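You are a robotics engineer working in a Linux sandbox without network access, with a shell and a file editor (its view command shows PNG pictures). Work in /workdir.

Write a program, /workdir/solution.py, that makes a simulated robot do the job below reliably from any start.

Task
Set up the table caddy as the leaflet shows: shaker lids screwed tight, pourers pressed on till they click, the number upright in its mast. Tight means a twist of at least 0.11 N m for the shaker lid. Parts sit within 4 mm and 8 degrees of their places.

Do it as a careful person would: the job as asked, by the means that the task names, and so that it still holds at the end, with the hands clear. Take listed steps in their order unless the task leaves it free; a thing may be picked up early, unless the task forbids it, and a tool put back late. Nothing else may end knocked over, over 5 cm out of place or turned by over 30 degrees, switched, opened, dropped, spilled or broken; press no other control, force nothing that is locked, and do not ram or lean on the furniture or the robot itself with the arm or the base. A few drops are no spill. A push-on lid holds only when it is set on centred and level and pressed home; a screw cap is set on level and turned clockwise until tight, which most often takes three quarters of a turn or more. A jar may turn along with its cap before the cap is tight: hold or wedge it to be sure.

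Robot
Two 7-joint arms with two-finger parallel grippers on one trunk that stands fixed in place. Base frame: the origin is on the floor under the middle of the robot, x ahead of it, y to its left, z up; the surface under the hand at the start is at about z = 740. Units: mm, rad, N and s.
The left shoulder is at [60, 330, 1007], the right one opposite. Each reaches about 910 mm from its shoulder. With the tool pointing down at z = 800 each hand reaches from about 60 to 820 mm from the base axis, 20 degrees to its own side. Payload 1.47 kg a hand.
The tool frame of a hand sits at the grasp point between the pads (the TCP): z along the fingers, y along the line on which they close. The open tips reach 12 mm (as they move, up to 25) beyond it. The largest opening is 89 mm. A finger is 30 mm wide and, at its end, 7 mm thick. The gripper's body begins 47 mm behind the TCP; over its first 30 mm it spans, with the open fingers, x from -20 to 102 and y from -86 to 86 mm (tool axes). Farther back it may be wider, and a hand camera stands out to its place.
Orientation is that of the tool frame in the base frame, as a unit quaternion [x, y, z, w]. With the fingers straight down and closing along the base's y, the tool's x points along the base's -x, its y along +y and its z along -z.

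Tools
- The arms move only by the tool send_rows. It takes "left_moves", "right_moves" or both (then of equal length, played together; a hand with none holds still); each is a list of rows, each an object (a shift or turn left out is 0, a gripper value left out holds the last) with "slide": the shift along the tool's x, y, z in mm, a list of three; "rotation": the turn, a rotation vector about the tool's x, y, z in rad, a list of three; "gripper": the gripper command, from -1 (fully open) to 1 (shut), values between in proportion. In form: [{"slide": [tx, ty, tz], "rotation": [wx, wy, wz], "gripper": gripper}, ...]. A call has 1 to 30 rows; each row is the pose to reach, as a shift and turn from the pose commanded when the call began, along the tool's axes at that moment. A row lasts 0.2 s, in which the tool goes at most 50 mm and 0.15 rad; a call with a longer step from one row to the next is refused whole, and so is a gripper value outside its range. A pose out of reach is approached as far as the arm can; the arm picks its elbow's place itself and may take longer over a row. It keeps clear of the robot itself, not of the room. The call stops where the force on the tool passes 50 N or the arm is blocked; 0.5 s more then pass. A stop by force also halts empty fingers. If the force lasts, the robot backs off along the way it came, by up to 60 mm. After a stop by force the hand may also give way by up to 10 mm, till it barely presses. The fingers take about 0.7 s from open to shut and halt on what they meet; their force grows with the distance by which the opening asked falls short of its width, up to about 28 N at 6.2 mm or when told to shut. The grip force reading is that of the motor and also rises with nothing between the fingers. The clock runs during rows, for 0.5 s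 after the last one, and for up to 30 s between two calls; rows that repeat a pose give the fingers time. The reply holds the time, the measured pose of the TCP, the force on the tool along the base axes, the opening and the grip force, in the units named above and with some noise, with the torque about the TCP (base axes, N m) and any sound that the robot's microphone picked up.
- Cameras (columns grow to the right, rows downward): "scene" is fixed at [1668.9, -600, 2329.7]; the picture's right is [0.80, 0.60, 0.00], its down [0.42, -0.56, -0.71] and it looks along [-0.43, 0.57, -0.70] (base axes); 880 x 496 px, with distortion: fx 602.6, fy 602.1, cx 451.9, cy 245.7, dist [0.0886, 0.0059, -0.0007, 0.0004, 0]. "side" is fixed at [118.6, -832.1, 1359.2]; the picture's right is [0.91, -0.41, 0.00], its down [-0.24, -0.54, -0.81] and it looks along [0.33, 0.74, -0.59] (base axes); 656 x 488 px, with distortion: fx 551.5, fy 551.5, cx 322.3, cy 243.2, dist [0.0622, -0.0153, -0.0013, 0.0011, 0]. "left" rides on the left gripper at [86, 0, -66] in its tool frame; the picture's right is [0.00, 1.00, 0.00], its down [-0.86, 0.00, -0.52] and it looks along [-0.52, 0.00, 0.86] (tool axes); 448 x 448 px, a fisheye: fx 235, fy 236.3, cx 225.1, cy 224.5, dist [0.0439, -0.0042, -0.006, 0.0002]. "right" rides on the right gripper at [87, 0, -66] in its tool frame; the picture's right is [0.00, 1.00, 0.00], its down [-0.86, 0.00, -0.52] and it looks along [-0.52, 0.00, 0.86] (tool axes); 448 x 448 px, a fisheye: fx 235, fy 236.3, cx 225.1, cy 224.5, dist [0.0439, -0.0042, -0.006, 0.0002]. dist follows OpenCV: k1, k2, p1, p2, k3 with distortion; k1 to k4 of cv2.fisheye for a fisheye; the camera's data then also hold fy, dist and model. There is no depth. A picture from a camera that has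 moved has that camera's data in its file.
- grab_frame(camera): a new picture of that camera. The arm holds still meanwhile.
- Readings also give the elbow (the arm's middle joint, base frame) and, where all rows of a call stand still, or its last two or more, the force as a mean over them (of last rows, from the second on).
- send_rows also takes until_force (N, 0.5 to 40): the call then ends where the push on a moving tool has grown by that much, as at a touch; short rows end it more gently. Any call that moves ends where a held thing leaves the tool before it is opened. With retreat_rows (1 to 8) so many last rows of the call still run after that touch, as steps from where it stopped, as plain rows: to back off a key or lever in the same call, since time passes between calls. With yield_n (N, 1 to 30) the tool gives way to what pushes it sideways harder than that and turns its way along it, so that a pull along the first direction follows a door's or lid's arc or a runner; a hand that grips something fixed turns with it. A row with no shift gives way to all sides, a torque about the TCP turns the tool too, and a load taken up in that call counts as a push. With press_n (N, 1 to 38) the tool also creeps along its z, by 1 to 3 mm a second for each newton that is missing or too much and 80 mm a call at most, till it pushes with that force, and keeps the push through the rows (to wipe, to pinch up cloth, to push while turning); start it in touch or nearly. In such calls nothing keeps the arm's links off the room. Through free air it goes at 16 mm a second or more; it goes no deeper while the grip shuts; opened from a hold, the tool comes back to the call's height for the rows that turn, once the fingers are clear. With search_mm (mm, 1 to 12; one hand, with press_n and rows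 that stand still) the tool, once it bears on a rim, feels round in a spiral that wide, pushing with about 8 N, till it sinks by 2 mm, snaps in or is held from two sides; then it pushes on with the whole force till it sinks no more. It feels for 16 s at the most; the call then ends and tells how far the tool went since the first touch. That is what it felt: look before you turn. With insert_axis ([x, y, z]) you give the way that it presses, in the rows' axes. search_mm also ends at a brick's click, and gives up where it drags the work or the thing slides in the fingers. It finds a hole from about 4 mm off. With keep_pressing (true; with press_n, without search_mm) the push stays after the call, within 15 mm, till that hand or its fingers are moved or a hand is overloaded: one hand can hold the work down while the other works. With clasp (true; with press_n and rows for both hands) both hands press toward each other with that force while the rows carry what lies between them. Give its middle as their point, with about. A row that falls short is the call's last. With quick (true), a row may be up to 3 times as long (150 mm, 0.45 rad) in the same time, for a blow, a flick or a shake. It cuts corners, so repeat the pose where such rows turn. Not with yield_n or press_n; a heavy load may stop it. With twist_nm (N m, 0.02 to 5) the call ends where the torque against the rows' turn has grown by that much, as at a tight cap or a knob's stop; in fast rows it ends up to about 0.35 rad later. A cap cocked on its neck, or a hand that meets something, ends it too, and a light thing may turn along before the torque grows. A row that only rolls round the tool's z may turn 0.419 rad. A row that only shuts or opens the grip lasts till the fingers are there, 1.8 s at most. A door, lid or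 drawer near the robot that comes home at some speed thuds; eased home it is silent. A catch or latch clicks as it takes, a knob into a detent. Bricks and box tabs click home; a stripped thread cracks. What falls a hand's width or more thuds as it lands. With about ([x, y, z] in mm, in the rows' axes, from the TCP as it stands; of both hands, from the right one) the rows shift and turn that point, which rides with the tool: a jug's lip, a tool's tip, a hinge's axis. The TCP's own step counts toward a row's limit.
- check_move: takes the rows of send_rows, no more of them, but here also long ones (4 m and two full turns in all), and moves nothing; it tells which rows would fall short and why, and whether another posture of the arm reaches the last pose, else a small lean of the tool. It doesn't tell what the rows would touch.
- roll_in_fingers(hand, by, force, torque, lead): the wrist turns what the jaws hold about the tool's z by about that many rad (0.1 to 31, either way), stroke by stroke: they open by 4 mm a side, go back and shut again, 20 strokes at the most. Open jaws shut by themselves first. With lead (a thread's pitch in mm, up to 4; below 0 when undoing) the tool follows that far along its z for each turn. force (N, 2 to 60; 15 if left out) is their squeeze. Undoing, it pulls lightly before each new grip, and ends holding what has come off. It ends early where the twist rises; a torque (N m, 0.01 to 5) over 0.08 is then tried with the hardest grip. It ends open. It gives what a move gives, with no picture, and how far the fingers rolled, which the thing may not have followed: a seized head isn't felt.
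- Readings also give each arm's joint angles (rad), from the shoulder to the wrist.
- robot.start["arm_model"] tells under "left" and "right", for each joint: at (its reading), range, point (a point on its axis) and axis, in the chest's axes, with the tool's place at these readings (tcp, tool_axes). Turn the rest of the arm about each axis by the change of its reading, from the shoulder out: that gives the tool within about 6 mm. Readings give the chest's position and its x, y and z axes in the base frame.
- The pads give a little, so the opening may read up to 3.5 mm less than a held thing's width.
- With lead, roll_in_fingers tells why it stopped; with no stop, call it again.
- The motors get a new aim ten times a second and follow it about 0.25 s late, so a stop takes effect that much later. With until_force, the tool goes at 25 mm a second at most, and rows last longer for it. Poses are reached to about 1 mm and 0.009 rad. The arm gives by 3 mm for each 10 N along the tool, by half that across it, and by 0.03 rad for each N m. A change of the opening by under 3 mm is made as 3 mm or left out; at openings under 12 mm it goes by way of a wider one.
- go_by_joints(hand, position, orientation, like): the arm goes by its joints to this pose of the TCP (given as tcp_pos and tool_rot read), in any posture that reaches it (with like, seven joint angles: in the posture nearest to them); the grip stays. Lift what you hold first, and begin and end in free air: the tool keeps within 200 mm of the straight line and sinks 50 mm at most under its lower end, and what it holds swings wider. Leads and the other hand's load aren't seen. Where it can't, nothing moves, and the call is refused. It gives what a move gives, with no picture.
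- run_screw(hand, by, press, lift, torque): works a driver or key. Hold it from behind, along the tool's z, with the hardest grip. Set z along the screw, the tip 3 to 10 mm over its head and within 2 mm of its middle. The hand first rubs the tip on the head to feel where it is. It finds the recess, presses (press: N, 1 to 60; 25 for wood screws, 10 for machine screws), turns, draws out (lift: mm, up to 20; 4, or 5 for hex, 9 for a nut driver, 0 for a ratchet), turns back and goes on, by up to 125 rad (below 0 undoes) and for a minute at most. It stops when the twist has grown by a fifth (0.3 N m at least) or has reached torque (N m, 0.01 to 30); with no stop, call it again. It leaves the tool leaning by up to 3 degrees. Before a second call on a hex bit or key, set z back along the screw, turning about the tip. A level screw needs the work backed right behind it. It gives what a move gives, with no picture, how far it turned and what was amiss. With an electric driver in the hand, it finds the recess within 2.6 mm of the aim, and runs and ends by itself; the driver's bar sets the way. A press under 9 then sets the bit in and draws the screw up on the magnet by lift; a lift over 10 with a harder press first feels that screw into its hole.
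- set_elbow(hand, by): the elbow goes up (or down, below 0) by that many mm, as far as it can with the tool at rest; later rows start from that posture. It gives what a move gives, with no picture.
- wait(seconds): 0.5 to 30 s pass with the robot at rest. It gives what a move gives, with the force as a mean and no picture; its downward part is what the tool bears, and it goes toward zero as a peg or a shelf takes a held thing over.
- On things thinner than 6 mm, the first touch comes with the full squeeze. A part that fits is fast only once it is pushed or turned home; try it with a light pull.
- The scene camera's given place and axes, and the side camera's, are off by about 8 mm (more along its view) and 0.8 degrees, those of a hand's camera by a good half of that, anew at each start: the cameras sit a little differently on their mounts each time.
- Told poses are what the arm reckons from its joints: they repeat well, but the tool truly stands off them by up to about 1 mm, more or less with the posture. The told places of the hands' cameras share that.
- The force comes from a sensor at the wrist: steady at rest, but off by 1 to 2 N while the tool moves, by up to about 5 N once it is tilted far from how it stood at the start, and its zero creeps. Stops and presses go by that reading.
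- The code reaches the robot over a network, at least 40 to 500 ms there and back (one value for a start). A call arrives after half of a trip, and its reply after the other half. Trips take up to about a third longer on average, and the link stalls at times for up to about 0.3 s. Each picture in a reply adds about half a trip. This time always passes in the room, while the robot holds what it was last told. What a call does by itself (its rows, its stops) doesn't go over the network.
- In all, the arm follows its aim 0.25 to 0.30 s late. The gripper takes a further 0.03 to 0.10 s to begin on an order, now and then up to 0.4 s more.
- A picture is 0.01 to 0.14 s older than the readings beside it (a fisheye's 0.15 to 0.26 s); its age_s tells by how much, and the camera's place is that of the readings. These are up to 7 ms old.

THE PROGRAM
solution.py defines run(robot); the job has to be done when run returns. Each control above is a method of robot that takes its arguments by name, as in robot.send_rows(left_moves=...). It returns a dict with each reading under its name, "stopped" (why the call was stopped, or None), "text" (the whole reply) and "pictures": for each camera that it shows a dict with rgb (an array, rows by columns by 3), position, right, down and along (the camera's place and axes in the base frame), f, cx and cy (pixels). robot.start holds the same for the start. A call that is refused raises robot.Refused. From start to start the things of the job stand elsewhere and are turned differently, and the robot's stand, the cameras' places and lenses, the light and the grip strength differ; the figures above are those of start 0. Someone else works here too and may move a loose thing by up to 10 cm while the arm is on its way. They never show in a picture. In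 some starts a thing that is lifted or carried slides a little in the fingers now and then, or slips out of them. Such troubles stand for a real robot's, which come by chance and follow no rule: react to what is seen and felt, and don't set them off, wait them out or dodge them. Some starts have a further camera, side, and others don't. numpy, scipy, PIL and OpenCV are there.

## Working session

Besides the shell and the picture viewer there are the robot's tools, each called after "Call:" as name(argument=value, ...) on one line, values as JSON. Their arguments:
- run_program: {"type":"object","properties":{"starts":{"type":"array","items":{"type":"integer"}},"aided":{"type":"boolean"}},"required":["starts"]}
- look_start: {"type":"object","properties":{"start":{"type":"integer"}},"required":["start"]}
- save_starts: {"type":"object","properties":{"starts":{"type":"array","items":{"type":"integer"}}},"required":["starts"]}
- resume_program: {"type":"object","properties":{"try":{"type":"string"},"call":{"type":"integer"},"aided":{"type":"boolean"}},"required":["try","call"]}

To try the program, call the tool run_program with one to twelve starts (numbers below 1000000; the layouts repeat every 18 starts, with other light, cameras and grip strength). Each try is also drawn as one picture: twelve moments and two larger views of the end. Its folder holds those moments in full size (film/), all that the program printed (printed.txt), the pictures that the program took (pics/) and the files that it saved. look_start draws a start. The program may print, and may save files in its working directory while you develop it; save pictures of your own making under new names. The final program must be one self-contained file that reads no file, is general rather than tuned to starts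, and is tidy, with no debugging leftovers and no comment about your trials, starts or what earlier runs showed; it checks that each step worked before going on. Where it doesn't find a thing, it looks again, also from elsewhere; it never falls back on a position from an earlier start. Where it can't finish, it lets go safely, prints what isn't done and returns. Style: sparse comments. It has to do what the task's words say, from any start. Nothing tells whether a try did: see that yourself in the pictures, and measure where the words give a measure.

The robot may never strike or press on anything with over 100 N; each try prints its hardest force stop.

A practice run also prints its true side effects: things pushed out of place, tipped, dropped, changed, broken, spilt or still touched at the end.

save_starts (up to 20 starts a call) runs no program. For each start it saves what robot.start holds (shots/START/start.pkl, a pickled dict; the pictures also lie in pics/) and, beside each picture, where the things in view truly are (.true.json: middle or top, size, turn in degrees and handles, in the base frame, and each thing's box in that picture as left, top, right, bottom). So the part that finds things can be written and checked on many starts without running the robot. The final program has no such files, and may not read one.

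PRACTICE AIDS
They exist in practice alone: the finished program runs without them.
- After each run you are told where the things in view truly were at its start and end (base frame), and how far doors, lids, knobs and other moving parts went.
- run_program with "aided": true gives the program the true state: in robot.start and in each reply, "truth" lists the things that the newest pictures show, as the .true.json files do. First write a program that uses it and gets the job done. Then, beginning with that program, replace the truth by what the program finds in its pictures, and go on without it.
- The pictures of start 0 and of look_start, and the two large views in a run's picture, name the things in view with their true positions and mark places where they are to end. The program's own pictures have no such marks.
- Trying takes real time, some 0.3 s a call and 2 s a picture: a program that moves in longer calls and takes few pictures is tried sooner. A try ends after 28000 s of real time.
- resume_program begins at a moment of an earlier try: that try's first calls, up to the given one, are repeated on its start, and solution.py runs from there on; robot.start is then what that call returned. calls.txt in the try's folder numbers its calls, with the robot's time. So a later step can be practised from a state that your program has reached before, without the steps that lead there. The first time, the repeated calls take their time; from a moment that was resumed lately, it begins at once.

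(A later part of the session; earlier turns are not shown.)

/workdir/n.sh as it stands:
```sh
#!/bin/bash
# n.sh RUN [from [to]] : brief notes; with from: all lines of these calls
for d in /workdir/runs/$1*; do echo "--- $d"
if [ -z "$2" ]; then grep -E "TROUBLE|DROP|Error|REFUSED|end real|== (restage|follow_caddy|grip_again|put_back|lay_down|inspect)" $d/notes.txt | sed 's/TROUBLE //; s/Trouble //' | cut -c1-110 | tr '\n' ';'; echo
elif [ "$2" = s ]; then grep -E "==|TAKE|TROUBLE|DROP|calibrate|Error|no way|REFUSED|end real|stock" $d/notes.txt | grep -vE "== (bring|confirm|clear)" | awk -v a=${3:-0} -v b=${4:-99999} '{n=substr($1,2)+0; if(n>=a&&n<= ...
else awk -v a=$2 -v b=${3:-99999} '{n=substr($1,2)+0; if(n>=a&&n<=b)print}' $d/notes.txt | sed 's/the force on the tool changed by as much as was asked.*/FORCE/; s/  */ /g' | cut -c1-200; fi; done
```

View /workdir/v/a.png

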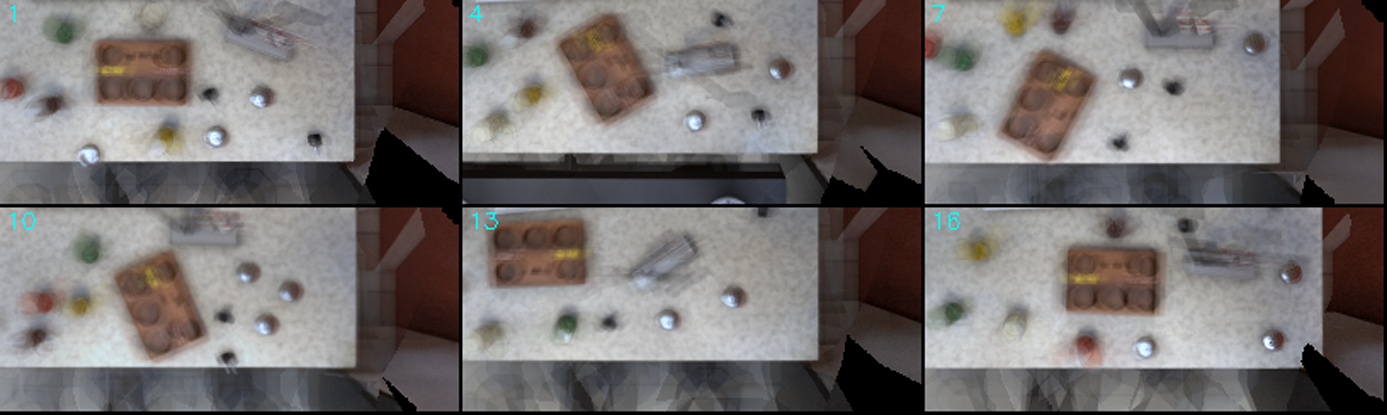

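```bash
cd /workdir && ./n.sh 036_start105 552 568 | cut -c1-200 | grep -v "(2.5"; ./n.sh 036_start105 s 620 900 | cut -c1-150
```

```text
--- /workdir/runs/036_start105
[553 1062s] > r 22 [335.7 81.8 924.7] -25.8 -0.2 F [0.3, -0.6, -0.7] Tz -0.01 w 60.4 j67 [1.381, 0.792] 
[554 1064s] > r 7 [341.7 214.1 916.2] -19.9 0.2 F [0.5, -0.6, -0.6] Tz -0.01 w 60.4 j67 [1.475, 0.93] 
[555 1067s] > r 9 {'until_force': 12} [341.3 214.1 885.3] -19.9 0.2 F [-0.1, -0.6, -0.5] Tz 0.0 w 60.4 j67 [1.421, 0.913] 
[556 1067s] look 77
[556 1067s] fit 300 vinegar v 77 (12, 12, 0, 0, 0, 0) score 0.69 seen 1.00 d [-0. 0.2 0. ] 
[557 1069s] > r 3 [344.3 214.3 872.1] -19.8 -0.2 F [0.2, -0.7, -0.5] Tz 0.0 w 60.4 j67 [1.407, 0.904] 
[558 1072s] > r 14 {'until_force': 8} [343.7 214.2 814.3] -19.9 -0.2 F [0.3, -0.5, -0.5] Tz 0.0 w 60.4 j67 [1.314, 0.876] 
[559 1072s] look 78
[559 1072s] fit 303 vinegar v 78 (5, 5, 0, 0, 0, 0) score 0.56 seen 0.99 d [-0.8 0.2 0. ] 
[560 1075s] > r 1 {'g': 1} [343.7 214.3 814.4] -19.8 -0.2 F [0.1, -0.9, -0.6] Tz -0.01 w 41.9 j67 [1.314, 0.876] 
[561 1076s] > r 5 [344.3 214.5 843. ] -19.8 -0.6 F [0.6, 0.1, -0.8] Tz 0.0 w 33.7 j67 [1.354, 0.881] the held thing left the tool; the commanded pose is now the 
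[562 1078s] > r 0 {'seconds': 1} [344.2 214.6 843. ] -19.8 -0.6 F [0.5, 0.0, -1.0] Tz 0.0 w 33.7 j67 [1.356, 0.883] 
[562 1078s] TROUBLE Trouble the right hand was stopped: stopped in row 5 (right hand): the held thing left the tool; the commanded pose is now the measured one
[562 1078s] == clear
[563 1080s] > r 6 [344.3 214.2 888.4] -19.8 -0.7 F [0.2, -0.3, -2.7] Tz 0.0 w 33.7 j67 [1.435, 0.909] 
[563 1080s] == put_back right
[565 1082s] > r 3 [344.3 214.3 888.7] -19.8 -0.2 F [0.4, -0.5, -3.1] Tz 0.0 w 33.7 j67 [1.436, 0.913] 
[566 1084s] > r 7 {'until_force': 12} [344. 213.5 864.4] -19.8 -0.2 F [0.8, -0.8, -2.6] Tz 0.0 w 33.7 j67 [1.395, 0.899] 
[567 1087s] > r 20 {'until_force': 3} [344.1 213.8 843.3] -19.8 -0.2 F [0.3, -1.0, -2.5] Tz -0.01 w 33.7 j67 [1.36, 0.888] FORCE
[568 1088s] > r 3 [344.3 213.7 843.2] -19.8 -0.0 F [0.1, -0.7, -1.1] Tz 0.0 w 33.3 j67 [1.349, 0.887] 
--- /workdir/runs/036_start105
[626 1170s] stock [] caddy(455,-56) leaflet(572,67) shelf(1017,67) holder(516,-264) chili*(420,-53) cheese*(425,12) mast*(516,-219) card*(517,-304) he
[626 1170s] == seat_jar vinegar
[627 1170s] TAKE vinegar right cost 0.8 yaw 60 lean 0 set -20
[639 1211s] TROUBLE Trouble the right hand was stopped: stopped in row 5 (right hand): the held thing left the tool; the commanded pose is now the mea
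[640 1213s] == put_back right
[705 1307s] stock [] caddy(455,-56) leaflet(571,67) shelf(1016,67) holder(516,-264) chili*(420,-53) cheese*(425,12) mast*(516,-219) card*(517,-304) he
[705 1307s] == seat_jar vinegar
[709 1330s] TAKE vinegar left cost 0.9 yaw -20 lean 0 set -20
[732 1372s] == press_pourer oil
[737 1381s] TAKE pourer right cost 2.1 yaw 110 lean 48 set 140
[755 1406s] == back_out
[762 1411s] TROUBLE Trouble the right hand has no way there
[763 1415s] == put_back right
[828 1512s] stock [] caddy(455,-56) leaflet(571,67) shelf(1016,67) holder(516,-264) chili*(420,-53) cheese*(425,12) mast*(515,-219) card*(516,-304) he
[828 1512s] == press_pourer oil
[829 1512s] TAKE pourer right cost 2.7 yaw 112 lean 48 set -60
[853 1576s] == press_home pourer
[872 1607s] == press_pourer vinegar
[872 1607s] == restage pourer 
[876 1615s] TAKE pourer left cost 4.0 yaw -4 lean 0 set 200
[887 1637s] == put_down left  
[897 1655s]   no way pourer left cost 1.4 yaw 20 lean 48 set 50
[898 1655s]   no way pourer left cost 1.5 yaw 20 lean 55 set 50
[899 1655s]   no way pourer left cost 1.7 yaw 20 lean 62 set 50
[899 1655s] == restage pourer 
[900 1655s] TAKE pourer left cost 0.1 yaw -160 lean 0 set 200
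```

```bash
cd /workdir && ./n.sh 036_start105 634 646 | cut -c1-170 | grep -v " fit "; for d in runs/036*; do grep -E "TAKE (oil|vinegar)|\{'g': 1\}" $d/notes.txt | grep -A1 TAKE | grep -oE "TAKE \w+ \w+|lean -?[0-9]+| w [0-9.]+" | tr '\n' ' '; echo; done;  ./n.sh 036_start105 745 763 | cut -c1-220 | grep -v " fit "
```

```text
--- /workdir/runs/036_start105
[634 1202s] > r 3 [343.9 214.4 872.6] 60.3 0.2 F [0.7, -0.7, -0.6] Tz 0.0 w 60.7 j67 [1.272, -0.417] 
[635 1205s] > r 14 {'until_force': 8} [343.7 215.4 814. ] 60.3 0.2 F [0.8, -0.6, -0.8] Tz 0.0 w 60.7 j67 [1.175, -0.45] 
[636 1205s] look 93
[637 1207s] > r 1 {'g': 1} [343.9 215. 814. ] 60.3 0.2 F [1.0, -1.0, -0.9] Tz 0.01 w 40.9 j67 [1.175, -0.45] 
[638 1210s] > r 5 [343.5 215.8 845.5] 60.3 0.4 F [0.4, -0.7, -1.8] Tz -0.01 w 32.3 j67 [1.223, -0.431] the held thing left the tool; the commanded pose is now the 
[639 1211s] > r 0 {'seconds': 1} [343.5 215.9 845.5] 60.3 0.4 F [0.1, -1.0, -1.3] Tz -0.01 w 32.3 j67 [1.223, -0.431] 
[639 1211s] TROUBLE Trouble the right hand was stopped: stopped in row 5 (right hand): the held thing left the tool; the commanded pose is now the measured one
[639 1211s] == clear
[640 1213s] > r 6 [344. 216.1 890.8] 60.3 0.4 F [0.5, -0.7, -3.3] Tz 0.0 w 31.4 j67 [1.307, -0.405] 
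[640 1213s] == put_back right
[642 1215s] > r 3 [344.5 215.3 891.1] 60.3 0.4 F [0.9, -1.0, -3.0] Tz 0.0 w 31.4 j67 [1.307, -0.408] 
[643 1217s] > r 8 {'until_force': 12} [344.3 214.9 864.2] 60.3 0.4 F [0.6, -0.5, -2.6] Tz 0.0 w 31.4 j67 [1.258, -0.424] 
[644 1220s] > r 20 {'until_force': 3} [344.3 215.5 846.2] 60.3 0.4 F [0.4, -0.5, -0.8] Tz -0.01 w 31.4 j67 [1.227, -0.435] FORCE
[645 1221s] > r 3 [344.3 215.5 846.2] 60.3 0.4 F [0.3, -0.6, -1.0] Tz 0.0 w 31.4 j67 [1.227, -0.435] 
[646 1222s] > r 1 {'g': -0.02} [344.3 215.5 846.2] 60.3 0.4 F [0.7, -0.3, -1.2] Tz 0.0 w 45.2 j67 [1.227, -0.435] 
TAKE oil right lean 0  w 41.1 TAKE vinegar left lean 0  w 41.4 
TAKE oil right lean 8  w 40.8 TAKE vinegar right lean 8  w 40.4 
TAKE oil right lean 0  w 41.6 TAKE vinegar right lean 0  w 41.3 
TAKE oil left lean 16  w 40.9 TAKE vinegar left lean 8  w 41.2 
TAKE oil left lean 8  w 40.6 TAKE vinegar left lean 24  w 41.3 
TAKE oil left lean 0  w 41.2 TAKE vinegar right lean 0  w 41.9 TAKE vinegar right lean 0  w 40.9 TAKE vinegar left lean 0  w 41.9 
TAKE oil left lean 0  w 40.7 TAKE vinegar right lean 0  w 41.8 
TAKE oil left lean 8  w 40.0 TAKE vinegar left lean 16  w 41.6 
TAKE oil right lean 0  w 41.0 TAKE vinegar left lean 0  w 41.7 
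TAKE oil left lean 8  w 40.9 TAKE vinegar right lean 8  w 40.9 
TAKE oil left lean 0  w 40.9 TAKE vinegar left lean 16  w 41.3 
TAKE oil right lean 0  w 40.6 TAKE vinegar right lean 0  w 40.6 
--- /workdir/runs/036_start105
[745 1400s] > r 10 {'until_force': 8} [ 603.1 -280.4 769.3] 110.7 48.1 F [1.4, -0.9, -0.8] Tz 0.1 w 48.8 j67 [1.316, -1.731] 
[746 1400s] look 113
[747 1402s] > r 1 {'g': 1} [ 603.1 -280.5 769.4] 110.7 48.1 F [1.5, -0.8, -0.9] Tz 0.11 w 30.0 j67 [1.316, -1.731] 
[748 1403s] > r 5 [ 603.5 -280.5 798.1] 110.7 48.1 F [1.7, -0.9, -1.3] Tz 0.12 w 30.0 j67 [1.346, -1.705] 
[748 1403s] == bring right 
[749 1406s] > r 0 {'by': 250} [ 604. -280.7 798.3] 110.7 47.6 F [1.5, -0.2, -0.9] Tz 0.13 w 30.0 j67 [1.37, -2.374] {'right hand out of reach, approached as far as the arm can': 'row 1'}
[750 1406s] check: right hand would fall short: row 10, 11 (row 10: joint 1 at its end (1 is at the shoulder); short by 3.0 mm and 0.017 rad; another posture of the arm reaches the last pose)
[751 1406s] check: right hand would fall short: row 11 (row 11: joint 1 at its end (1 is at the shoulder); short by 23.0 mm and 0.017 rad; another posture of the arm reaches the last pose)
[752 1406s] check: right hand would fall short: row 10, 11 (row 10: joint 1 at its end (1 is at the shoulder); short by 3.0 mm and 0.017 rad; another posture of the arm reaches the last pose)
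[753 1406s] check: right hand would fall short: row 11 (row 11: joint 1 at its end (1 is at the shoulder); short by 17.0 mm and 0.017 rad; another posture of the arm reaches the last pose)
[754 1406s] check: right hand would fall short: row 10, 11 (row 10: joint 1 at its end (1 is at the shoulder); short by 3.0 mm and 0.017 rad; another posture of the arm reaches the last pose)
[755 1406s] check: right hand would fall short: row 11 (row 11: joint 1 at its end (1 is at the shoulder); short by 18.0 mm and 0.017 rad; another posture of the arm reaches the last pose)
[755 1406s] == back_out
[756 1411s] > r 10 {'until_force': 12} [ 603.1 -231.1 847.7] 110.8 47.9 F [1.1, -0.8, -1.1] Tz 0.08 w 30.0 j67 [1.304, -2.189] 
[757 1411s] check: right hand would fall short: row 11 (row 11: joint 1 at its end (1 is at the shoulder); short by 12.0 mm and 0.0 rad; another posture of the arm reaches the last pose)
[758 1411s] check: right hand would fall short: row 11 (row 11: joint 1 at its end (1 is at the shoulder); short by 25.0 mm and 0.017 rad; another posture of the arm reaches the last pose)
[759 1411s] check: right hand would fall short: row 10, 11 (row 10: joint 1 at its end (1 is at the shoulder); short by 3.0 mm and 0.017 rad; another posture of the arm reaches the last pose)
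[760 1411s] check: right hand would fall short: row 11 (row 11: joint 1 at its end (1 is at the shoulder); short by 19.0 mm and 0.017 rad; another posture of the arm reaches the last pose)
[761 1411s] check: right hand would fall short: row 11 (row 11: joint 1 at its end (1 is at the shoulder); short by 21.0 mm and 0.0 rad; another posture of the arm reaches the last pose)
[762 1411s] check: right hand would fall short: row 11 (row 11: joint 1 at its end (1 is at the shoulder); short by 10.0 mm and 0.017 rad; another posture of the arm reaches the last pose)
[762 1411s] TROUBLE Trouble the right hand has no way there
[762 1411s] == clear
[763 1415s] > r 6 [ 602.6 -231.4 892.3] 110.7 48.3 F [1.0, -0.8, -0.8] Tz 0.06 w 30.0 j67 [1.354, -2.087] 
[763 1415s] == put_back right
```

```bash
cd /workdir && grep -E "stock|TROUBLE| card |== (slot|restage)" runs/036_start102/notes.txt | sed -E 's/caddy\(.*holder/holder/; s/(chili|cheese|herbs|oil|vinegar|lid|pourer)[^ ]* ?//g' | cut -c1-170 | head -50
```

```text
[55 85s]   fit 7 card v 9 (4, 4, 0, 0, 0, 4) score 0.44 seen 1.94 d [ 1.8 -0.   0. ] 
[55 85s] stock ['card'] holder(536,-344) mast*(539,-299) 
[55 85s] TROUBLE Trouble not found: card
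[109 195s]   fit 19 card v 22 (4, 4, 0, 0, 0, 4) score 0.48 seen 2.63 d [1.6 0.8 0. ] 
[109 195s] stock [] holder(536,-344) mast*(539,-299) card/90(441,-700)
[260 521s] TROUBLE Lost the is not where it was
[316 606s]   fit 153 card v 55 (4, 4, 0, 0, 0, 4) score 0.46 seen 2.64 d [ 1.  -0.9  0. ] 
[316 606s] stock [] holder(536,-344) mast*(539,-299) card/90(441,-639)
[721 1359s] == restage 
[811 1513s] == slot_card card
[811 1513s] == restage card 
[812 1513s]   no way card right cost 3.5 yaw 90 lean 48 set 330
[813 1513s]   no way card right cost 4.7 yaw 90 lean 55 set 330
[814 1513s]   no way card right cost 3.1 yaw 90 lean 48 set 370
[815 1513s]   no way card right cost 4.5 yaw 90 lean 55 set 370
[816 1513s]   no way card right cost 5.6 yaw -90 lean -35 set 190
[817 1513s]   no way card right cost 6.5 yaw 90 lean 55 set 330
[818 1513s]   no way card right cost 5.5 yaw 90 lean 55 set 370
[819 1513s]   no way card right cost 3.2 yaw 90 lean 48 set 290
[820 1513s]   no way card right cost 4.4 yaw -90 lean -35 set 110
[821 1513s]   no way card right cost 4.5 yaw -90 lean -28 set 110
[822 1513s]   no way card right cost 4.7 yaw 90 lean 55 set 290
[823 1513s]   no way card right cost 3.2 yaw -90 lean -28 set 230
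[824 1513s]   no way card right cost 3.3 yaw 90 lean 48 set 410
[825 1513s]   no way card right cost 3.3 yaw -90 lean -35 set 230
[826 1513s]   no way card right cost 4.3 yaw 90 lean 55 set 410
[827 1513s]   no way card right cost 3.3 yaw -90 lean -28 set -90
[828 1513s]   no way card right cost 3.6 yaw -90 lean -35 set -90
[829 1513s]   no way card right cost 4.4 yaw 90 lean 48 set 90
[830 1513s]   no way card right cost 5.2 yaw 90 lean 55 set 90
[831 1513s]   no way card right cost 3.2 yaw 90 lean 48 set 250
[832 1513s]   no way card right cost 3.3 yaw -90 lean -28 set 70
[833 1513s]   no way card right cost 3.5 yaw -90 lean -35 set 70
[834 1513s]   no way card right cost 4.7 yaw 90 lean 55 set 250
[835 1513s]   no way card right cost 2.9 yaw 90 lean 48 set 370
[836 1513s]   no way card right cost 4.4 yaw -90 lean -28 set 190
[837 1513s]   no way card right cost 4.4 yaw 90 lean 55 set 370
[838 1513s]   no way card right cost 4.6 yaw -90 lean -35 set 190
[839 1513s]   no way card right cost 3.7 yaw 90 lean 48 set 290
[840 1513s]   no way card right cost 4.9 yaw 90 lean 55 set 290
[841 1513s]   no way card right cost 6.3 yaw -90 lean -35 set 110
[841 1513s] == restage card 
[842 1513s] TAKE card right cost 0.2 yaw -90 lean -8 set -70
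[849 1551s]   fit 413 card v 96 (12, 12, 0, 0, 0, 12) score 0.29 seen 1.00 d [2.4 5.8 0. ] 
[849 1551s]   fit 414 card v 96 (2.5, 2.5, 2.5, 0, 0, 2.0) score 0.32 seen 1.00 d [ 1.8 -1.9 -0.6] 
[849 1551s]   fit 415 card v 96 (2.5, 2.5, 2.5, 0, 0, 2.0) score 0.30 seen 1.00 d [ 1.4  5.8 -0. ] 
[849 1551s] TROUBLE Lost the card is not where it was
[906 1638s]   fit 417 card v 106 (4, 4, 0, 0, 0, 4) score 0.47 seen 2.64 d [ 0.7 -0.7  0. ] 
[906 1638s]   fit 418 card v 106 (4, 4, 0, 0, 0, 4) score 0.28 seen 2.40 d [ 3.3 -3.1  0. ] 
[906 1638s] stock [] holder(536,-344) mast*(623,-134) card/90(445,-700)
```

```bash
cd /workdir && ./n.sh 036_start103 s 438 990 | grep -v "no way" | sed -E 's/caddy\(.*holder/holder/; /stock/s/(chili|cheese|herbs|oil|vinegar|lid|holder|mast|card)[^ ]* ?//g' | cut -c1-130; ./n.sh 036_start103 s 438 990 | grep -c "no way"; ./n.sh 036_start103 683 697 | cut -c1-170
```

```text
--- /workdir/runs/036_start103
[439 768s] == press_pourer oil
[439 768s] == restage pourer 
[443 775s] TAKE pourer right cost 4.1 yaw 265 lean 8 set 60
[453 790s] == put_down right  
[465 807s] == restage pourer 
[466 807s] TAKE pourer right cost 1.0 yaw 60 lean 32 set 60
[477 822s] == put_down right  
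[489 836s] == restage pourer 
[490 836s] TAKE pourer right cost 1.0 yaw 60 lean 32 set 60
[501 850s] == put_down right  
[512 862s] == restage pourer 
[513 862s] TAKE pourer right cost 1.0 yaw 60 lean 32 set 60
[524 876s] == put_down right  
[535 888s] == push_clear pourer
[544 906s] TROUBLE Trouble no grasp takes the pourer to its place
[601 977s] stock [] pourer/116(765,-358) pour
[601 977s] == press_pourer oil
[601 977s] == restage pourer 
[602 977s] TAKE pourer right cost 2.1 yaw -35 lean 8 set 120
[612 1010s] == put_down right  
[622 1028s] TAKE pourer right cost 1.7 yaw 300 lean 48 set 150
[647 1070s] == press_home pourer
[668 1106s] == press_pourer vinegar
[668 1106s] == restage pourer 
[672 1114s] TAKE pourer right cost 1.2 yaw 19 lean 16 set 460
[682 1129s] == put_down right  
[691 1143s] TAKE pourer right cost 2.0 yaw 100 lean 48 set 170
[697 1150s] TROUBLE Lost the pourer is not where it was
[754 1222s] stock [] pourer*(633,48) pourer/1
[754 1222s] == press_pourer vinegar
[754 1222s] == restage pourer 
[755 1222s] TAKE pourer right cost 0.4 yaw -80 lean -16 set 280
[765 1255s] == put_down right  
[774 1267s] TAKE pourer right cost 2.0 yaw 100 lean 48 set 170
[781 1280s] TROUBLE Lost the pourer is not where it was
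[840 1355s] stock [] pourer*(633,48) pourer/1
[840 1355s] == press_pourer vinegar
[840 1355s] == restage pourer 
[841 1355s] TAKE pourer right cost 0.4 yaw -80 lean -16 set 280
[851 1387s] == put_down right  
[860 1399s] TAKE pourer right cost 2.0 yaw 100 lean 48 set 170
[867 1412s] TROUBLE Lost the pourer is not where it was
[926 1488s] stock [] pourer*(633,48) pourer/1
[926 1488s] == press_pourer vinegar
[926 1488s] == restage pourer 
[927 1488s] TAKE pourer right cost 0.4 yaw -81 lean -16 set 280
[937 1519s] == put_down right  
[946 1531s] TAKE pourer right cost 2.0 yaw 100 lean 48 set 170
[970 1569s] == press_home pourer
12
--- /workdir/runs/036_start103
[684 1130s] > r 3 [ 759.8 -360.8 810.5] 20.6 16.1 F [0.1, 0.4, 0.1] Tz -0.01 w 29.6 j67 [0.724, -0.735] 
[685 1134s] > r 14 [ 598.2 -318.8 807.6] 100.3 -9.9 F [0.5, 0.6, -0.3] Tz -0.02 w 29.6 j67 [0.716, -1.602] 
[686 1135s] > r 5 {'until_force': 12} [ 598.8 -318.9 795.6] 100.3 -9.8 F [0.3, 0.5, 0.2] Tz -0.01 w 29.6 j67 [0.689, -1.6] 
[687 1139s] > r 16 {'until_force': 3} [ 599.2 -319.6 767.5] 100.3 -9.8 F [0.1, 0.6, 0.3] Tz -0.01 w 29.6 j67 [0.627, -1.597] FORCE
[688 1140s] > r 3 [ 599.3 -319.5 767.5] 100.3 -9.8 F [0.2, 0.6, 0.3] Tz -0.01 w 29.6 j67 [0.627, -1.597] 
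[689 1141s] > r 1 {'g': 0.02} [ 599.3 -319.5 767.5] 100.3 -9.8 F [0.1, 0.6, 0.2] Tz -0.01 w 43.5 j67 [0.627, -1.597] 
[690 1143s] > r 6 [ 598.5 -319.2 817.4] 100.3 -9.8 F [0.3, 0.8, 0.2] Tz -0.02 w 43.5 j67 [0.74, -1.599] 
[691 1143s] TAKE pourer right cost 2.0 yaw 100 lean 48 set 170
[692 1144s] > r 1 {'g': -0.1} [ 598.5 -319.2 817.3] 100.3 -9.8 F [0.5, 0.9, -0.1] Tz -0.02 w 48.7 j67 [0.74, -1.599] 
[694 1145s] > r 3 [ 598.3 -318.3 829.3] 100.3 -9.8 F [0.2, 0.5, -0.1] Tz -0.01 w 48.7 j67 [0.768, -1.597] 
[695 1148s] > r 10 [ 600.7 -330.9 831.3] 100.3 48.0 F [0.4, 0.6, 0.1] Tz 0.08 w 48.7 j67 [1.377, -2.37] 
[696 1150s] > r 5 {'until_force': 12} [ 600.7 -330.8 819.5] 100.3 48.0 F [0.6, 0.6, 0.8] Tz 0.12 w 48.7 j67 [1.36, -2.382] 
[697 1150s] look 84
[697 1150s] fit 401 pourer v 84 (12, 12, 0, 0, 0, 12) score 0.45 seen 1.00 d [10.3 0. 0. ] 
[697 1150s] fit 402 pourer v 84 (2.5, 2.5, 2.5, 0, 0, 2.0) score 0.28 seen 1.00 d [ 0.5 -0.3 2.3] 
[697 1150s] fit 403 pourer v 84 (2.5, 2.5, 2.5, 0, 0, 2.0) score 0.46 seen 1.00 d [9.8 0. 3.7] 
[697 1150s] fit 404 pourer v 84 (12, 12, 0, 0, 0, 12) score 0.77 seen 1.00 d [-1.2 0.1 0. ] 
[697 1150s] fit 405 pourer v 84 (2.5, 2.5, 2.5, 0, 0, 2.0) score 0.77 seen 1.00 d [-1.2 0. 1.2] 
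[697 1150s] fit 406 pourer v 84 (2.5, 2.5, 2.5, 0, 0, 2.0) score 0.77 seen 1.00 d [-1.2 0. 1.2] 
[697 1150s] fit 407 pourer v 84 (3, 3, 0, 0, 0, 12) score 0.43 seen 1.00 d [ 0.5 -0.1 0. ] 
[697 1150s] fit 408 pourer v 84 (2.5, 2.5, 2.5, 0, 0, 2.0) score 0.44 seen 1.00 d [-0.1 -0.1 4.3] 
[697 1150s] fit 409 pourer v 84 (2.5, 2.5, 2.5, 0, 0, 2.0) score 0.44 seen 1.00 d [-0.1 -0.1 4.2] 
[697 1150s] TROUBLE Lost the pourer is not where it was
[697 1150s] == clear
```

```bash
cd /workdir && ./n.sh 036_start103 459 466 | cut -c1-200; grep -h "check:" runs/036*/notes.txt | grep -oE "\((row [0-9]+: )[^;(]*" | sed -E 's/row [0-9]+: //' | sort | uniq -c; ./n.sh 036_start101 s 395 1010 | grep -v "no way" | sed -E 's/caddy\(.*holder/holder/; /stock/s/(chili|cheese|herbs|oil|vinegar|pourer|holder|mast|card)[^ ]* ?//g' | cut -c1-110 | tr '\n' ';'
```

```text
--- /workdir/runs/036_start103
[459 803s] > r 16 {'until_force': 3} [ 775.1 -325.9 767.7] 59.8 7.8 F [-0.1, 0.2, 0.9] Tz 0.0 w 29.6 j67 [1.248, -0.737] FORCE
[460 804s] > r 3 [ 775.1 -325.8 767.7] 59.8 7.8 F [-0.1, 0.5, 0.4] Tz 0.0 w 29.6 j67 [1.246, -0.737] 
[461 806s] > r 1 {'g': 0.02} [ 775.2 -325.8 767.7] 59.8 7.9 F [0.0, 0.1, 0.0] Tz 0.0 w 43.5 j67 [1.246, -0.737] 
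[462 807s] > r 6 [ 775.4 -325.5 817.8] 59.8 7.8 F [0.4, 0.3, 0.1] Tz 0.01 w 43.5 j67 [1.328, -0.742] 
[463 807s] check: right hand would fall short: row 17, 18, 19 (row 17: joint 1 at its end (1 is at the shoulder); short by 43.0 mm and 0.209 rad; another posture of the arm reaches the last pose)
[463 807s] no way pourer right cost 1.9 yaw 60 lean 48 set 150
[464 807s] check: right hand would fall short: row 18, 19, 20 (row 18: joint 1 at its end (1 is at the shoulder); short by 28.0 mm and 0.14 rad; another posture of the arm reaches the last pose)
[464 807s] no way pourer right cost 2.2 yaw 60 lean 55 set 150
[465 807s] check: right hand would fall short: row 19, 20, 21 (row 19: joint 1 at its end (1 is at the shoulder); short by 20.0 mm and 0.105 rad; another posture of the arm reaches the last pose)
[465 807s] no way pourer right cost 2.4 yaw 60 lean 62 set 150
[465 807s] == restage pourer 
[466 807s] TAKE pourer right cost 1.0 yaw 60 lean 32 set 60
     81 (joint 1 at its end 
      2 (the arm would meet the other arm
      1 (the arm would meet the robot's body
--- /workdir/runs/036_start101;[399 722s] TROUBLE Trouble the lid slipped out of the hand;[457 796s] stock [] lid*(723,-134) lid(850,-204) ;[457 796s] == screw_lid chili;[457 796s] == restage lid ;[458 796s] TAKE lid right cost 3.5 yaw 20 lean 24 set 100;[468 843s] == put_down right  ;[478 864s] TAKE lid right cost 5.2 yaw 100 lean 16 set 100;[496 892s] == tighten right ;[537 982s] == draw_tight right   ;[554 1003s] == screw_lid herbs;[554 1003s] == restage lid ;[554 1003s] == restage lid ;[555 1003s] TAKE lid right cost 1.8 yaw -80 lean 48 set -100;[567 1028s] == put_down right  ;[575 1042s] == restage lid ;[576 1042s] TAKE lid right cost 2.6 yaw 260 lean 48 set -90;[582 1055s] TROUBLE Lost the lid is not where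 it was;[639 1127s] stock [] lid*(722,-134) lid*(723,-65) ;[639 1127s] == screw_lid herbs;[639 1127s] == restage lid ;[639 1127s] == restage lid ;[640 1127s] TAKE lid right cost 3.3 yaw -90 lean 48 set 260;[650 1172s] == put_down right  ;[658 1187s] == restage lid ;[659 1187s] TAKE lid right cost 2.6 yaw 260 lean 48 set -90;[665 1199s] TROUBLE Lost the lid is not where it was;[721 1270s] stock [] lid*(722,-134) lid*(723,-65) ;[721 1270s] == screw_lid herbs;[721 1270s] == restage lid ;[721 1270s] == restage lid ;[722 1270s] TAKE lid right cost 2.5 yaw 90 lean 48 set -100;[733 1324s] == put_down right  ;[742 1345s] == restage lid ;[743 1345s] TAKE lid right cost 2.6 yaw 260 lean 48 set -90;[749 1358s] TROUBLE Lost the lid is not where it was;[805 1429s] stock [] lid*(722,-134) lid*(723,-65) ;[805 1429s] == screw_lid herbs;[805 1429s] == restage lid ;[805 1429s] == restage lid ;[806 1429s] TAKE lid right cost 3.5 yaw 90 lean 48 set -100;[818 1484s] == put_down right  ;[823 1496s] TROUBLE Trouble the lid slipped out of the hand;[880 1568s] stock [] lid*(722,-134) lid*(724,-65) ;[880 1568s] == screw_lid herbs;[880 1568s] == restage lid ;[880 1568s] == restage lid ;[881 1568s] TAKE lid right cost 1.9 yaw -80 lean 48 set -100;[891 1615s] == put_down right  ;[899 1629s] == restage lid ;[900 1629s] TAKE lid right cost 2.6 yaw 260 lean 48 set -90;[911 1650s] == put_down right  ;[920 1665s] TAKE lid right cost 8.1 yaw 90 lean 24 set 90;[939 1700s] == tighten right ;[943 1712s] TROUBLE Trouble the hand cannot turn back;[944 1714s] == back_out;[1001 1791s] stock [] lid*(722,-134) lid*(723,-65) lid*(725,-0) ;[1001 1791s] == screw_lid herbs;[1001 1791s] == grip_again ;[1002 1791s] TAKE lid right cost 11.0 yaw 90 lean 24 set 90;
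```

```bash
cd /workdir && ./n.sh 036_start101 562 582 | cut -c1-130 | grep -v "(2.5"; ./n.sh 036_start101 815 823 | cut -c1-130 | grep -v "(2.5"; grep stock runs/036_start101/notes.txt | grep -oE "^\[[0-9]+|lid[/(][^ ]*" | tr '\n' ' '; ./n.sh 036_start101 937 944 | cut -c1-230 | grep -v " fit "
```

```text
--- /workdir/runs/036_start101
[562 1020s] look 89
[562 1020s] fit 251 lid v 89 (12, 12, 0, 0, 0, 0) score 0.59 seen 1.00 d [-0.2 1.4 0. ] 
[563 1022s] > r 3 [ 585.9 -284.6 801.5] -80.1 47.8 F [0.0, -0.3, -1.2] Tz 0.02 w 65.7 j67 [1.194, 2.417] 
[564 1024s] > r 9 {'until_force': 8} [ 586.5 -285. 768.4] -80.1 47.8 F [-0.3, -0.3, -1.1] Tz 0.05 w 65.7 j67 [1.157, 2.464] 
[565 1024s] look 90
[565 1024s] fit 254 lid v 90 (5, 5, 0, 0, 0, 0) score 0.49 seen 0.96 d [-0.3 1.3 0. ] 
[566 1026s] > r 1 {'g': 1} [ 586.4 -285. 768.4] -80.1 47.8 F [-0.3, -0.5, -1.0] Tz 0.05 w 46.8 j67 [1.157, 2.464] 
[567 1028s] > r 5 [ 586.2 -285.4 796.8] -80.1 47.8 F [-0.2, -0.4, -1.3] Tz 0.04 w 46.8 j67 [1.185, 2.421] 
[567 1028s] == put_down right 
[569 1029s] > r 3 [ 586.7 -285.3 809.2] -80.1 47.8 F [-0.2, -0.5, -1.3] Tz 0.05 w 46.8 j67 [1.199, 2.402] 
[570 1033s] > r 15 [ 597.6 -272. 813.7] -99.8 -42.1 F [-0.7, 0.8, -0.3] Tz -0.07 w 46.8 j67 [0.691, 1.206] 
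[571 1034s] > r 5 {'until_force': 12} [ 597.6 -271.8 801.9] -99.8 -42.0 F [-0.4, 0.6, -0.2] Tz -0.03 w 46.8 j67 [0.668, 1.194] 
[572 1038s] > r 16 {'until_force': 3} [ 597.8 -271.8 771.6] -99.8 -42.0 F [-0.8, 0.4, 0.3] Tz -0.07 w 46.8 j67 [0.618, 1.162] FORC
[573 1039s] > r 3 [ 597.8 -271.6 771.6] -99.8 -42.1 F [-0.7, 0.8, 0.0] Tz -0.07 w 46.8 j67 [0.618, 1.162] 
[574 1040s] > r 1 {'g': -0.37} [ 597.5 -271.7 771.6] -99.8 -42.0 F [-0.4, 0.7, -0.1] Tz -0.03 w 60.8 j67 [0.618, 1.161] 
[575 1042s] > r 6 [ 597. -271.6 816.4] -99.8 -42.0 F [-0.7, 0.7, -0.2] Tz -0.07 w 60.8 j67 [0.7, 1.197] 
[575 1042s] == restage lid 
[576 1042s] TAKE lid right cost 2.6 yaw 260 lean 48 set -90
[577 1044s] > r 1 {'g': -0.48} [ 597. -271.6 816.3] -99.8 -42.0 F [-0.6, 0.8, -0.1] Tz -0.06 w 66.0 j67 [0.7, 1.197] 
[579 1046s] > r 4 [ 596.4 -272.5 852. ] -99.8 -42.0 F [-0.5, 0.9, -0.2] Tz -0.06 w 66.0 j67 [0.775, 1.225] 
[580 1050s] > r 15 [ 604.3 -234.3 914.5] -100.1 48.0 F [-0.4, -0.3, -0.8] Tz 0.05 w 66.0 j67 [1.803, 2.421] 
[581 1055s] > r 22 {'until_force': 12} [ 604.5 -234.1 818.6] -100.1 48.0 F [-0.3, -0.3, -0.5] Tz 0.04 w 66.0 j67 [1.667, 2.531] 
[582 1055s] look 91
[582 1055s] fit 257 lid v 91 (12, 12, 0, 0, 0, 12) score 0.23 seen 1.00 d [-1.1 1.1 0. ] 
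[582 1055s] TROUBLE Lost the lid is not where it was
[582 1055s] == clear
--- /workdir/runs/036_start101
[815 1481s] > r 9 {'until_force': 8} [ 607.2 -231.1 767.7] 90.4 47.7 F [-1.0, 1.3, -0.3] Tz -0.09 w 66.0 j67 [1.03, -2.351] 
[816 1481s] look 138
[816 1481s] fit 303 lid v 138 (5, 5, 0, 0, 0, 0) score 0.41 seen 1.00 d [0.5 1.5 0. ] 
[817 1482s] > r 1 {'g': 1} [ 607.2 -231.1 767.8] 90.4 47.7 F [-0.9, 1.3, -0.2] Tz -0.07 w 46.4 j67 [1.03, -2.349] 
[818 1484s] > r 5 [ 607. -231.1 795.7] 90.4 47.7 F [-0.6, 1.3, -0.5] Tz -0.04 w 46.4 j67 [1.061, -2.311] 
[818 1484s] == put_down right 
[820 1486s] > r 6 [ 607.1 -231.6 891. ] 90.4 47.7 F [-0.6, 1.4, -0.5] Tz -0.05 w 46.4 j67 [1.185, -2.162] 
[821 1491s] > r 22 [ 542.5 -259. 814.5] -40.8 -14.6 F [-1.0, 1.2, -0.6] Tz 0.03 w 46.0 j67 [1.03, 0.503] 
[822 1494s] > r 11 [ 597.3 -272.2 814.6] -100.1 -42.3 F [-0.7, 1.2, -0.5] Tz -0.07 w 22.4 j67 [1.082, 0.836] the held thing left t
[823 1496s] > r 0 {'seconds': 1} [ 597.3 -272.3 814.5] -100.1 -42.3 F [-0.7, 1.3, -0.5] Tz -0.07 w 0.0 j67 [1.082, 0.836] 
[823 1496s] TROUBLE Trouble the lid slipped out of the hand
[823 1496s] == clear
[56 lid(743,-419) lid(850,-204) lid(572,-270) [145 lid(744,-419) lid(850,-204) lid(572,-270) [233 lid(744,-419) lid(850,-204) lid(572,-270) [457 lid(850,-204) lid/180(588,-293) [639 lid/180(606,-227) [721 lid/180(595,-220) [805 lid/180(607,-222) [880 lid/180(595,-273) [1001 --- /workdir/runs/036_start101
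[937 1694s] look 158
[937 1694s] HELD 332 lid v 158 0.62 0.62 0.63 0.54 0.61 0.25 0.25 d [-0.3 -0.1 1.6] 
[938 1697s] > r 5 [724.8 -3.4 858.2] 90.0 23.8 F [-1.1, 1.3, -1.0] Tz -0.05 w 46.4 j67 [1.094, -1.166] 
[939 1700s] > r 17 {'until_force': 4} [724.8 -2.9 844.3] 90.0 23.8 F [-1.1, 1.6, -0.6] Tz -0.05 w 46.4 j67 [1.068, -1.173] FORCE
[939 1700s] == tighten right 
[940 1701s] > r 3 {'g': 1} [725.2 -2.7 844.2] 90.0 23.7 F [-1.4, 1.9, 3.0] Tz -0.04 w 46.4 j67 [1.082, -1.171] 
[941 1706s] > r 20 {'twist_nm': 0.1} [722.7 1.7 842.8] -30.0 23.9 F [0.3, 1.6, 2.3] Tz -0.01 w 46.4 j67 [0.958, 1.175] 
[942 1708s] > r 1 {'g': -0.34} [722.1 1.1 840.3] -30.1 23.9 F [-0.6, 0.8, -1.9] Tz -0.01 w 59.5 j67 [0.955, 1.178] 
[943 1712s] > r 22 [724.2 -3.7 842.1] 102.0 23.8 F [-1.0, 1.5, -0.8] Tz -0.03 w 59.5 j67 [1.403, -1.401] {'right hand out of reach, approached as far as the arm can': 'row 20 (row 20: the arm is stret
[943 1712s] TROUBLE Trouble the hand cannot turn back
[943 1712s] == clear
[944 1714s] > r 6 [722. -4.8 875.8] 101.7 23.9 F [-1.0, 1.3, -0.9] Tz -0.03 w 59.5 j67 [1.415, -1.389] {'right hand out of reach, approached as far as the arm can': 'row 4 (row 4: the arm is stretched
[944 1714s] == back_out
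```

```bash
cd /workdir && ./n.sh 036_start101 57 82 | cut -c1-150 | grep -vE "> r (1|3|5) "; ./n.sh 036_start101 s 233 262;  ./n.sh 036_start105 108 146 | cut -c1-150 | grep -vE " fit |> l (1|3|5) "
```

```text
--- /workdir/runs/036_start101
[57 76s] TAKE cheese right cost 5.4 yaw 40 lean 24 set -40
[60 113s] > r 22 [662.1 73.1 882.9] 10.7 20.1 F [0.1, -0.1, -0.5] Tz 0.02 w 66.8 j67 [0.836, 0.74] 
[61 114s] > r 6 [682. 159.8 880.8] 40.1 24.1 F [0.2, -0.2, -0.4] Tz 0.02 w 66.8 j67 [0.852, 0.18] 
[62 117s] > r 9 {'until_force': 12} [681.9 159.9 849.5] 39.9 24.1 F [0.1, 0.0, -0.2] Tz 0.02 w 66.8 j67 [0.791, 0.194] 
[63 117s] look 13
[63 117s] fit 12 cheese v 13 (12, 12, 0, 0, 0, 0) score 0.45 seen 1.00 d [-0.5 0.7 0. ] 
[63 117s] fit 13 cheese v 13 (2.5, 2.5, 2.5, 0, 0, 0.0) score 0.47 seen 1.00 d [0.4 0.7 2.3] 
[63 117s] fit 14 cheese v 13 (2.5, 2.5, 2.5, 0, 0, 0.0) score 0.47 seen 1.00 d [0.4 0.7 2.3] 
[65 121s] > r 11 {'until_force': 8} [682.3 160.3 795. ] 39.9 24.1 F [0.2, 0.0, -0.3] Tz 0.02 w 66.8 j67 [0.703, 0.206] 
[66 121s] look 14
[66 121s] fit 15 cheese v 14 (5, 5, 0, 0, 0, 0) score 0.47 seen 1.00 d [-0.4 -0.2 0. ] 
[66 121s] fit 16 cheese v 14 (2.5, 2.5, 2.5, 0, 0, 0.0) score 0.57 seen 1.00 d [0. 0.1 1.6] 
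[66 121s] fit 17 cheese v 14 (2.5, 2.5, 2.5, 0, 0, 0.0) score 0.57 seen 1.00 d [0. 0.1 1.6] 
[68 125s] == bring right 
[71 130s] > r 13 [ 725.5 -139. 911.2] -40.1 24.0 F [0.2, -0.1, -2.2] Tz 0.01 w 47.6 j67 [0.993, 1.326] 
[72 134s] > r 17 {'until_force': 12} [ 725.3 -138. 839.2] -40.1 24.0 F [0.3, -0.3, -2.1] Tz 0.02 w 47.6 j67 [0.862, 1.408] 
[73 134s] look 15
[73 134s] HELD 19 cheese v 15 0.60 0.62 0.66 0.46 0.47 0.46 0.47 d [ 2.6 -0.6 5.3] 
[73 134s] fit 32 caddy v 15 (12, 12, 0, 0, 0, 4) score 0.47 seen 0.13 d [ 0.5 -6. 0. ] 
[73 134s] fit 33 caddy v 15 (2.5, 2.5, 2.5, 0, 0, 0.6666666666666666) score 0.64 seen 0.08 d [ 0.8 -1.8 0.9] 
[73 134s] fit 34 caddy v 15 (2.5, 2.5, 2.5, 0, 0, 0.6666666666666666) score 0.45 seen 0.14 d [ 0.4 -6.1 -2.8] 
[73 134s] TROUBLE Lost the caddy is not where it was
[73 134s] == follow_caddy right
[74 137s] > r 8 [ 725.3 -137.5 938.9] -40.1 24.0 F [0.2, -0.1, -2.2] Tz 0.0 w 47.6 j67 [1.058, 1.304] 
[77 141s] > r 10 [ 520.2 -122.6 1000. ] 0.1 9.9 F [0.1, 0.0, -1.8] Tz 0.01 w 47.6 j67 [0.995, 0.487] 
[78 141s] look 16
[80 143s] > r 6 [520.1 -22.3 999.8] 0.1 9.9 F [0.1, 0.1, -1.6] Tz 0.0 w 47.2 j67 [1.058, 0.723] 
[81 143s] look 17
[81 143s] TROUBLE Trouble the cheese cannot be set down as it is held
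[81 143s] == clear
[81 143s] == put_back right
--- /workdir/runs/036_start101
[233 385s] stock [] caddy(691,-72) leaflet(833,141) shelf(1278,141) holder(698,-282) mast*(704,-237) card*(692,-321) cheese(686,160) chili(598,321) herbs(732,285) vinegar(520,30) lid(744,-419) lid(850,-204) lid(572,-270) pourer/90(522,-165) pourer/90(564,-98) 
[233 385s] == seat_jar cheese
[234 385s] TAKE cheese right cost 5.5 yaw 40 lean 24 set -40
[257 451s] == seat_jar chili
[261 458s] TAKE chili left cost 5.4 yaw -80 lean 24 set -60
--- /workdir/runs/036_start105
[108 200s] > r 3 [ 310.5 -449.3 1051.6] -50.2 0.0 F [0.3, -0.5, -0.5] Tz 0.0 w 61.7 j67 [1.484, 0.164] 
[109 200s] TAKE herbs left cost 1.9 yaw -90 lean 0 set -90
[112 207s] > l 21 [492.2 275.3 885.2] -89.7 -0.1 F [0.4, 0.0, -0.8] Tz 0.0 w 66.7 j67 [0.843, -1.422] 
[113 210s] > l 10 {'until_force': 12} [491.9 275.6 850.1] -89.6 -0.1 F [0.4, -0.1, 0.0] Tz 0.0 w 66.7 j67 [0.75, -1.574] 
[114 210s] look 23
[116 215s] > l 11 {'until_force': 8} [491.5 275.6 795.7] -89.6 -0.1 F [0.5, -0.1, 0.4] Tz 0.0 w 66.7 j67 [0.637, -1.77] 
[117 215s] look 24
[119 219s] == bring left 
[122 224s] > l 17 [ 415.9 -120.9 910.2] -90.2 -0.1 F [0.6, 0.1, -1.5] Tz -0.01 w 47.9 j67 [1.101, -0.894] 
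[123 229s] > l 17 {'until_force': 12} [ 416.7 -120.5 838.9] -90.0 -0.1 F [0.3, -0.3, -1.5] Tz 0.0 w 47.9 j67 [0.949, -0.944] 
[124 229s] look 25
[124 229s] HELD 79 herbs v 25 0.51 0.54 0.46 0.40 0.42 0.43 0.44 d [-3.1 -1. 5.9] 
[126 233s] > l 18 {'until_force': 4} [ 415.1 -123.2 825.8] -90.2 0.1 F [0.7, 0.3, -1.6] Tz 0.0 w 47.9 j67 [0.929, -0.953] FORCE
[128 239s] > l 6 [ 416.1 -122.3 832.5] -90.2 0.2 F [0.3, 0.1, -1.6] Tz -0.01 w 47.9 j67 [0.935, -0.942] 
[128 239s] == bring left 
[132 247s] > l 17 {'until_force': 12} [ 415.7 -122.5 832.5] -90.2 0.2 F [0.3, 0.2, -1.7] Tz -0.01 w 47.9 j67 [0.934, -0.935] 
[133 247s] look 26
[133 247s] HELD 96 herbs v 26 0.55 0.55 0.53 0.41 0.49 0.48 0.51 d [0.2 0.4 0.8] 
[135 251s] > l 19 {'until_force': 4} [ 416. -122.2 824.5] -90.2 0.2 F [0.2, 0.8, 0.1] Tz 0.0 w 47.9 j67 [0.916, -0.941] FORCE
[137 260s] > l 6 [ 415.7 -122.8 832. ] -90.0 -0.1 F [0.4, 0.1, -1.7] Tz 0.0 w 47.9 j67 [0.935, -0.92] 
[137 260s] == bring left 
[141 267s] > l 17 {'until_force': 12} [ 415.1 -122.9 831.5] -90.0 0.2 F [0.2, -0.3, -1.3] Tz 0.0 w 47.9 j67 [0.922, -0.918] 
[142 267s] look 27
[142 267s] HELD 113 herbs v 27 0.54 0.62 0.61 0.55 0.49 0.50 0.50 d [-4. 0.2 3.4] 
[144 271s] > l 18 {'until_force': 4} [ 414.6 -127.4 826.5] -90.0 0.2 F [0.8, 0.1, -0.4] Tz 0.0 w 47.9 j67 [0.916, -0.913] FORCE
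[146 282s] > l 6 [ 414.2 -127.1 828.4] -90.0 -0.2 F [0.0, -0.2, -1.6] Tz 0.0 w 47.9 j67 [0.927, -0.895] 
[146 282s] == bring left 
[146 282s] TROUBLE Trouble the herbs cannot be set down as it is held
[146 282s] == clear
```

```bash
cd /workdir && ./n.sh 036_start103 1300 1319 | cut -c1-200 | grep -vE " fit "; grep "HELD.*mast" runs/036_start103/notes.txt | awk '{print $8,$9,$10,$NF}' | tr '\n' ';'
```

```text
--- /workdir/runs/036_start103
[1300 2538s] > l 4 [628.2 118.2 932.4] -87.3 24.2 F [-0.8, -0.4, 0.1] Tz 0.03 w 11.9 j67 [0.965, -1.44] 
[1301 2540s] > l 3 [629.2 118. 932.2] -87.3 24.2 F [-0.9, -0.4, 0.2] Tz 0.04 w 11.9 j67 [0.967, -1.438] 
[1302 2542s] > l 8 {'until_force': 12} [630.1 118.2 900.7] -87.3 24.0 F [1.1, 0.6, -0.6] Tz 0.02 w 11.9 j67 [0.887, -1.463] 
[1303 2542s] look 179
[1303 2542s] HELD 1161 mast v 179 0.50 0.50 0.43 0.33 0.29 0.33 0.34 d [-0. 0.9 -1. ] 
[1304 2544s] > l 3 [630. 118.4 907.3] -87.8 24.0 F [-0.9, -0.6, 0.0] Tz 0.03 w 11.9 j67 [0.908, -1.464] 
[1305 2547s] > l 19 {'until_force': 4} [630.1 118.5 881.7] -88.0 24.0 F [-0.3, -0.6, 0.9] Tz 0.04 w 11.9 j67 [0.848, -1.484] FORCE
[1306 2565s] > l 3 {'press_n': 6, 'search_mm': 4} [631.4 115.8 881.6] -88.1 23.3 F [-0.8, 4.6, 6.7] Tz 0.04 w 11.9 j67 [0.857, -1.464] {'the left tool went since the first touch': [1.4, -2.8, -0.2]}
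[1307 2566s] > l 6 [629.1 116.6 901.3] -88.0 24.1 F [1.0, 1.7, -1.0] Tz 0.07 w 11.9 j67 [0.881, -1.47] 
[1307 2566s] TROUBLE Trouble the mast does not go in
[1307 2566s] == clear
[1308 2568s] > l 6 [627. 113.6 942.2] -88.4 25.0 F [-0.6, -0.5, -0.2] Tz 0.02 w 11.9 j67 [0.981, -1.45] 
[1308 2568s] == put_back left
[1310 2570s] > l 4 [624.7 110.2 974.3] -88.8 25.5 F [-1.0, -0.3, 0.2] Tz 0.05 w 11.9 j67 [1.056, -1.433] 
[1311 2574s] > l 16 [ 618.8 -136.9 933.7] -57.1 24.5 F [-1.5, -0.1, 0.3] Tz 0.08 w 11.9 j67 [0.726, -0.295] 
[1312 2577s] > l 20 {'until_force': 3} [ 617.9 -138.2 895.4] -57.2 24.7 F [-1.4, -0.1, 0.9] Tz 0.06 w 11.9 j67 [0.63, -0.291] FORCE
[1313 2595s] > l 3 {'press_n': 6, 'search_mm': 4} [ 617.7 -137.9 895.3] -58.4 25.2 F [-1.6, -1.4, 6.3] Tz 0.08 w 11.9 j67 [0.621, -0.321] {'the left tool went since the first touch': [-0.4, 0.5, -0.1]
[1314 2596s] > l 3 [ 617. -138. 895.4] -57.4 25.3 F [-1.6, -1.1, 6.4] Tz 0.07 w 11.9 j67 [0.609, -0.298] 
[1315 2597s] > l 1 {'g': 0.42} [ 616.8 -137.9 895.4] -57.3 25.3 F [-1.5, -0.1, 0.7] Tz 0.07 w 26.1 j67 [0.607, -0.298] 
[1316 2599s] > l 6 [ 615.9 -136.4 934.8] -56.4 25.0 F [-1.5, 0.1, 0.7] Tz 0.05 w 26.1 j67 [0.695, -0.272] 
[1318 2600s] > l 4 [ 615.4 -135.2 981.8] -55.3 24.6 F [-1.4, 0.0, 0.7] Tz 0.05 w 26.1 j67 [0.817, -0.251] 
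[1319 2606s] > l 22 [ 350.4 347.7 1034.6] 33.3 4.0 F [-0.7, 0.2, 0.5] Tz -0.01 w 26.1 j67 [1.333, 0.604] 
0.22 0.45 0.24 11.3];0.44 0.44 0.36 -2.7];0.54 0.50 0.25 0.2];0.60 0.54 0.52 -2.8];0.41 0.42 0.44 3.9];0.45 0.45 0.21 0.4];0.47 0.47 0.25 0.3];0.49 0.50 0.49 3.1];0.51 0.51 0.51 -1.6];0.47 0.47 0.47 2.3];0.50 0.50 0.39 0.2];0.51 0.51 0.51 0.1];0.49 0.49 0.50 -1.3];0.49 0.49 0.51 0.6];0.44 0.44 0.27 0.3];0.50 0.50 0.41 0.8];0.44 0.44 0.17 ];0.42 0.42 0.25 ];0.45 0.45 0.24 1.4];0.46 0.46 0.27 2.7];0.48 0.48 0.47 ];0.73 0.73 0.72 -0.5];0.47 0.47 0.34 0.6];0.44 0.44 0.27 0.8];0.68 0.45 0.59 -0.3];0.42 0.40 0.51 1.1];0.46 0.46 0.47 3.2];0.51 0.51 0.51 0.5];0.51 0.51 0.34 -1.9];0.48 0.49 0.17 1.2];0.47 0.47 0.37 ];0.47 0.47 0.20 2.4];0.44 0.44 0.29 -0.2];0.45 0.45 0.46 -2.9];0.48 0.48 0.33 2.5];0.45 0.45 0.45 0.8];0.38 0.33 0.23 -0.3];0.42 0.42 0.30 -2.6];0.43 0.43 0.50 2.5];0.50 0.50 0.43 ];
```

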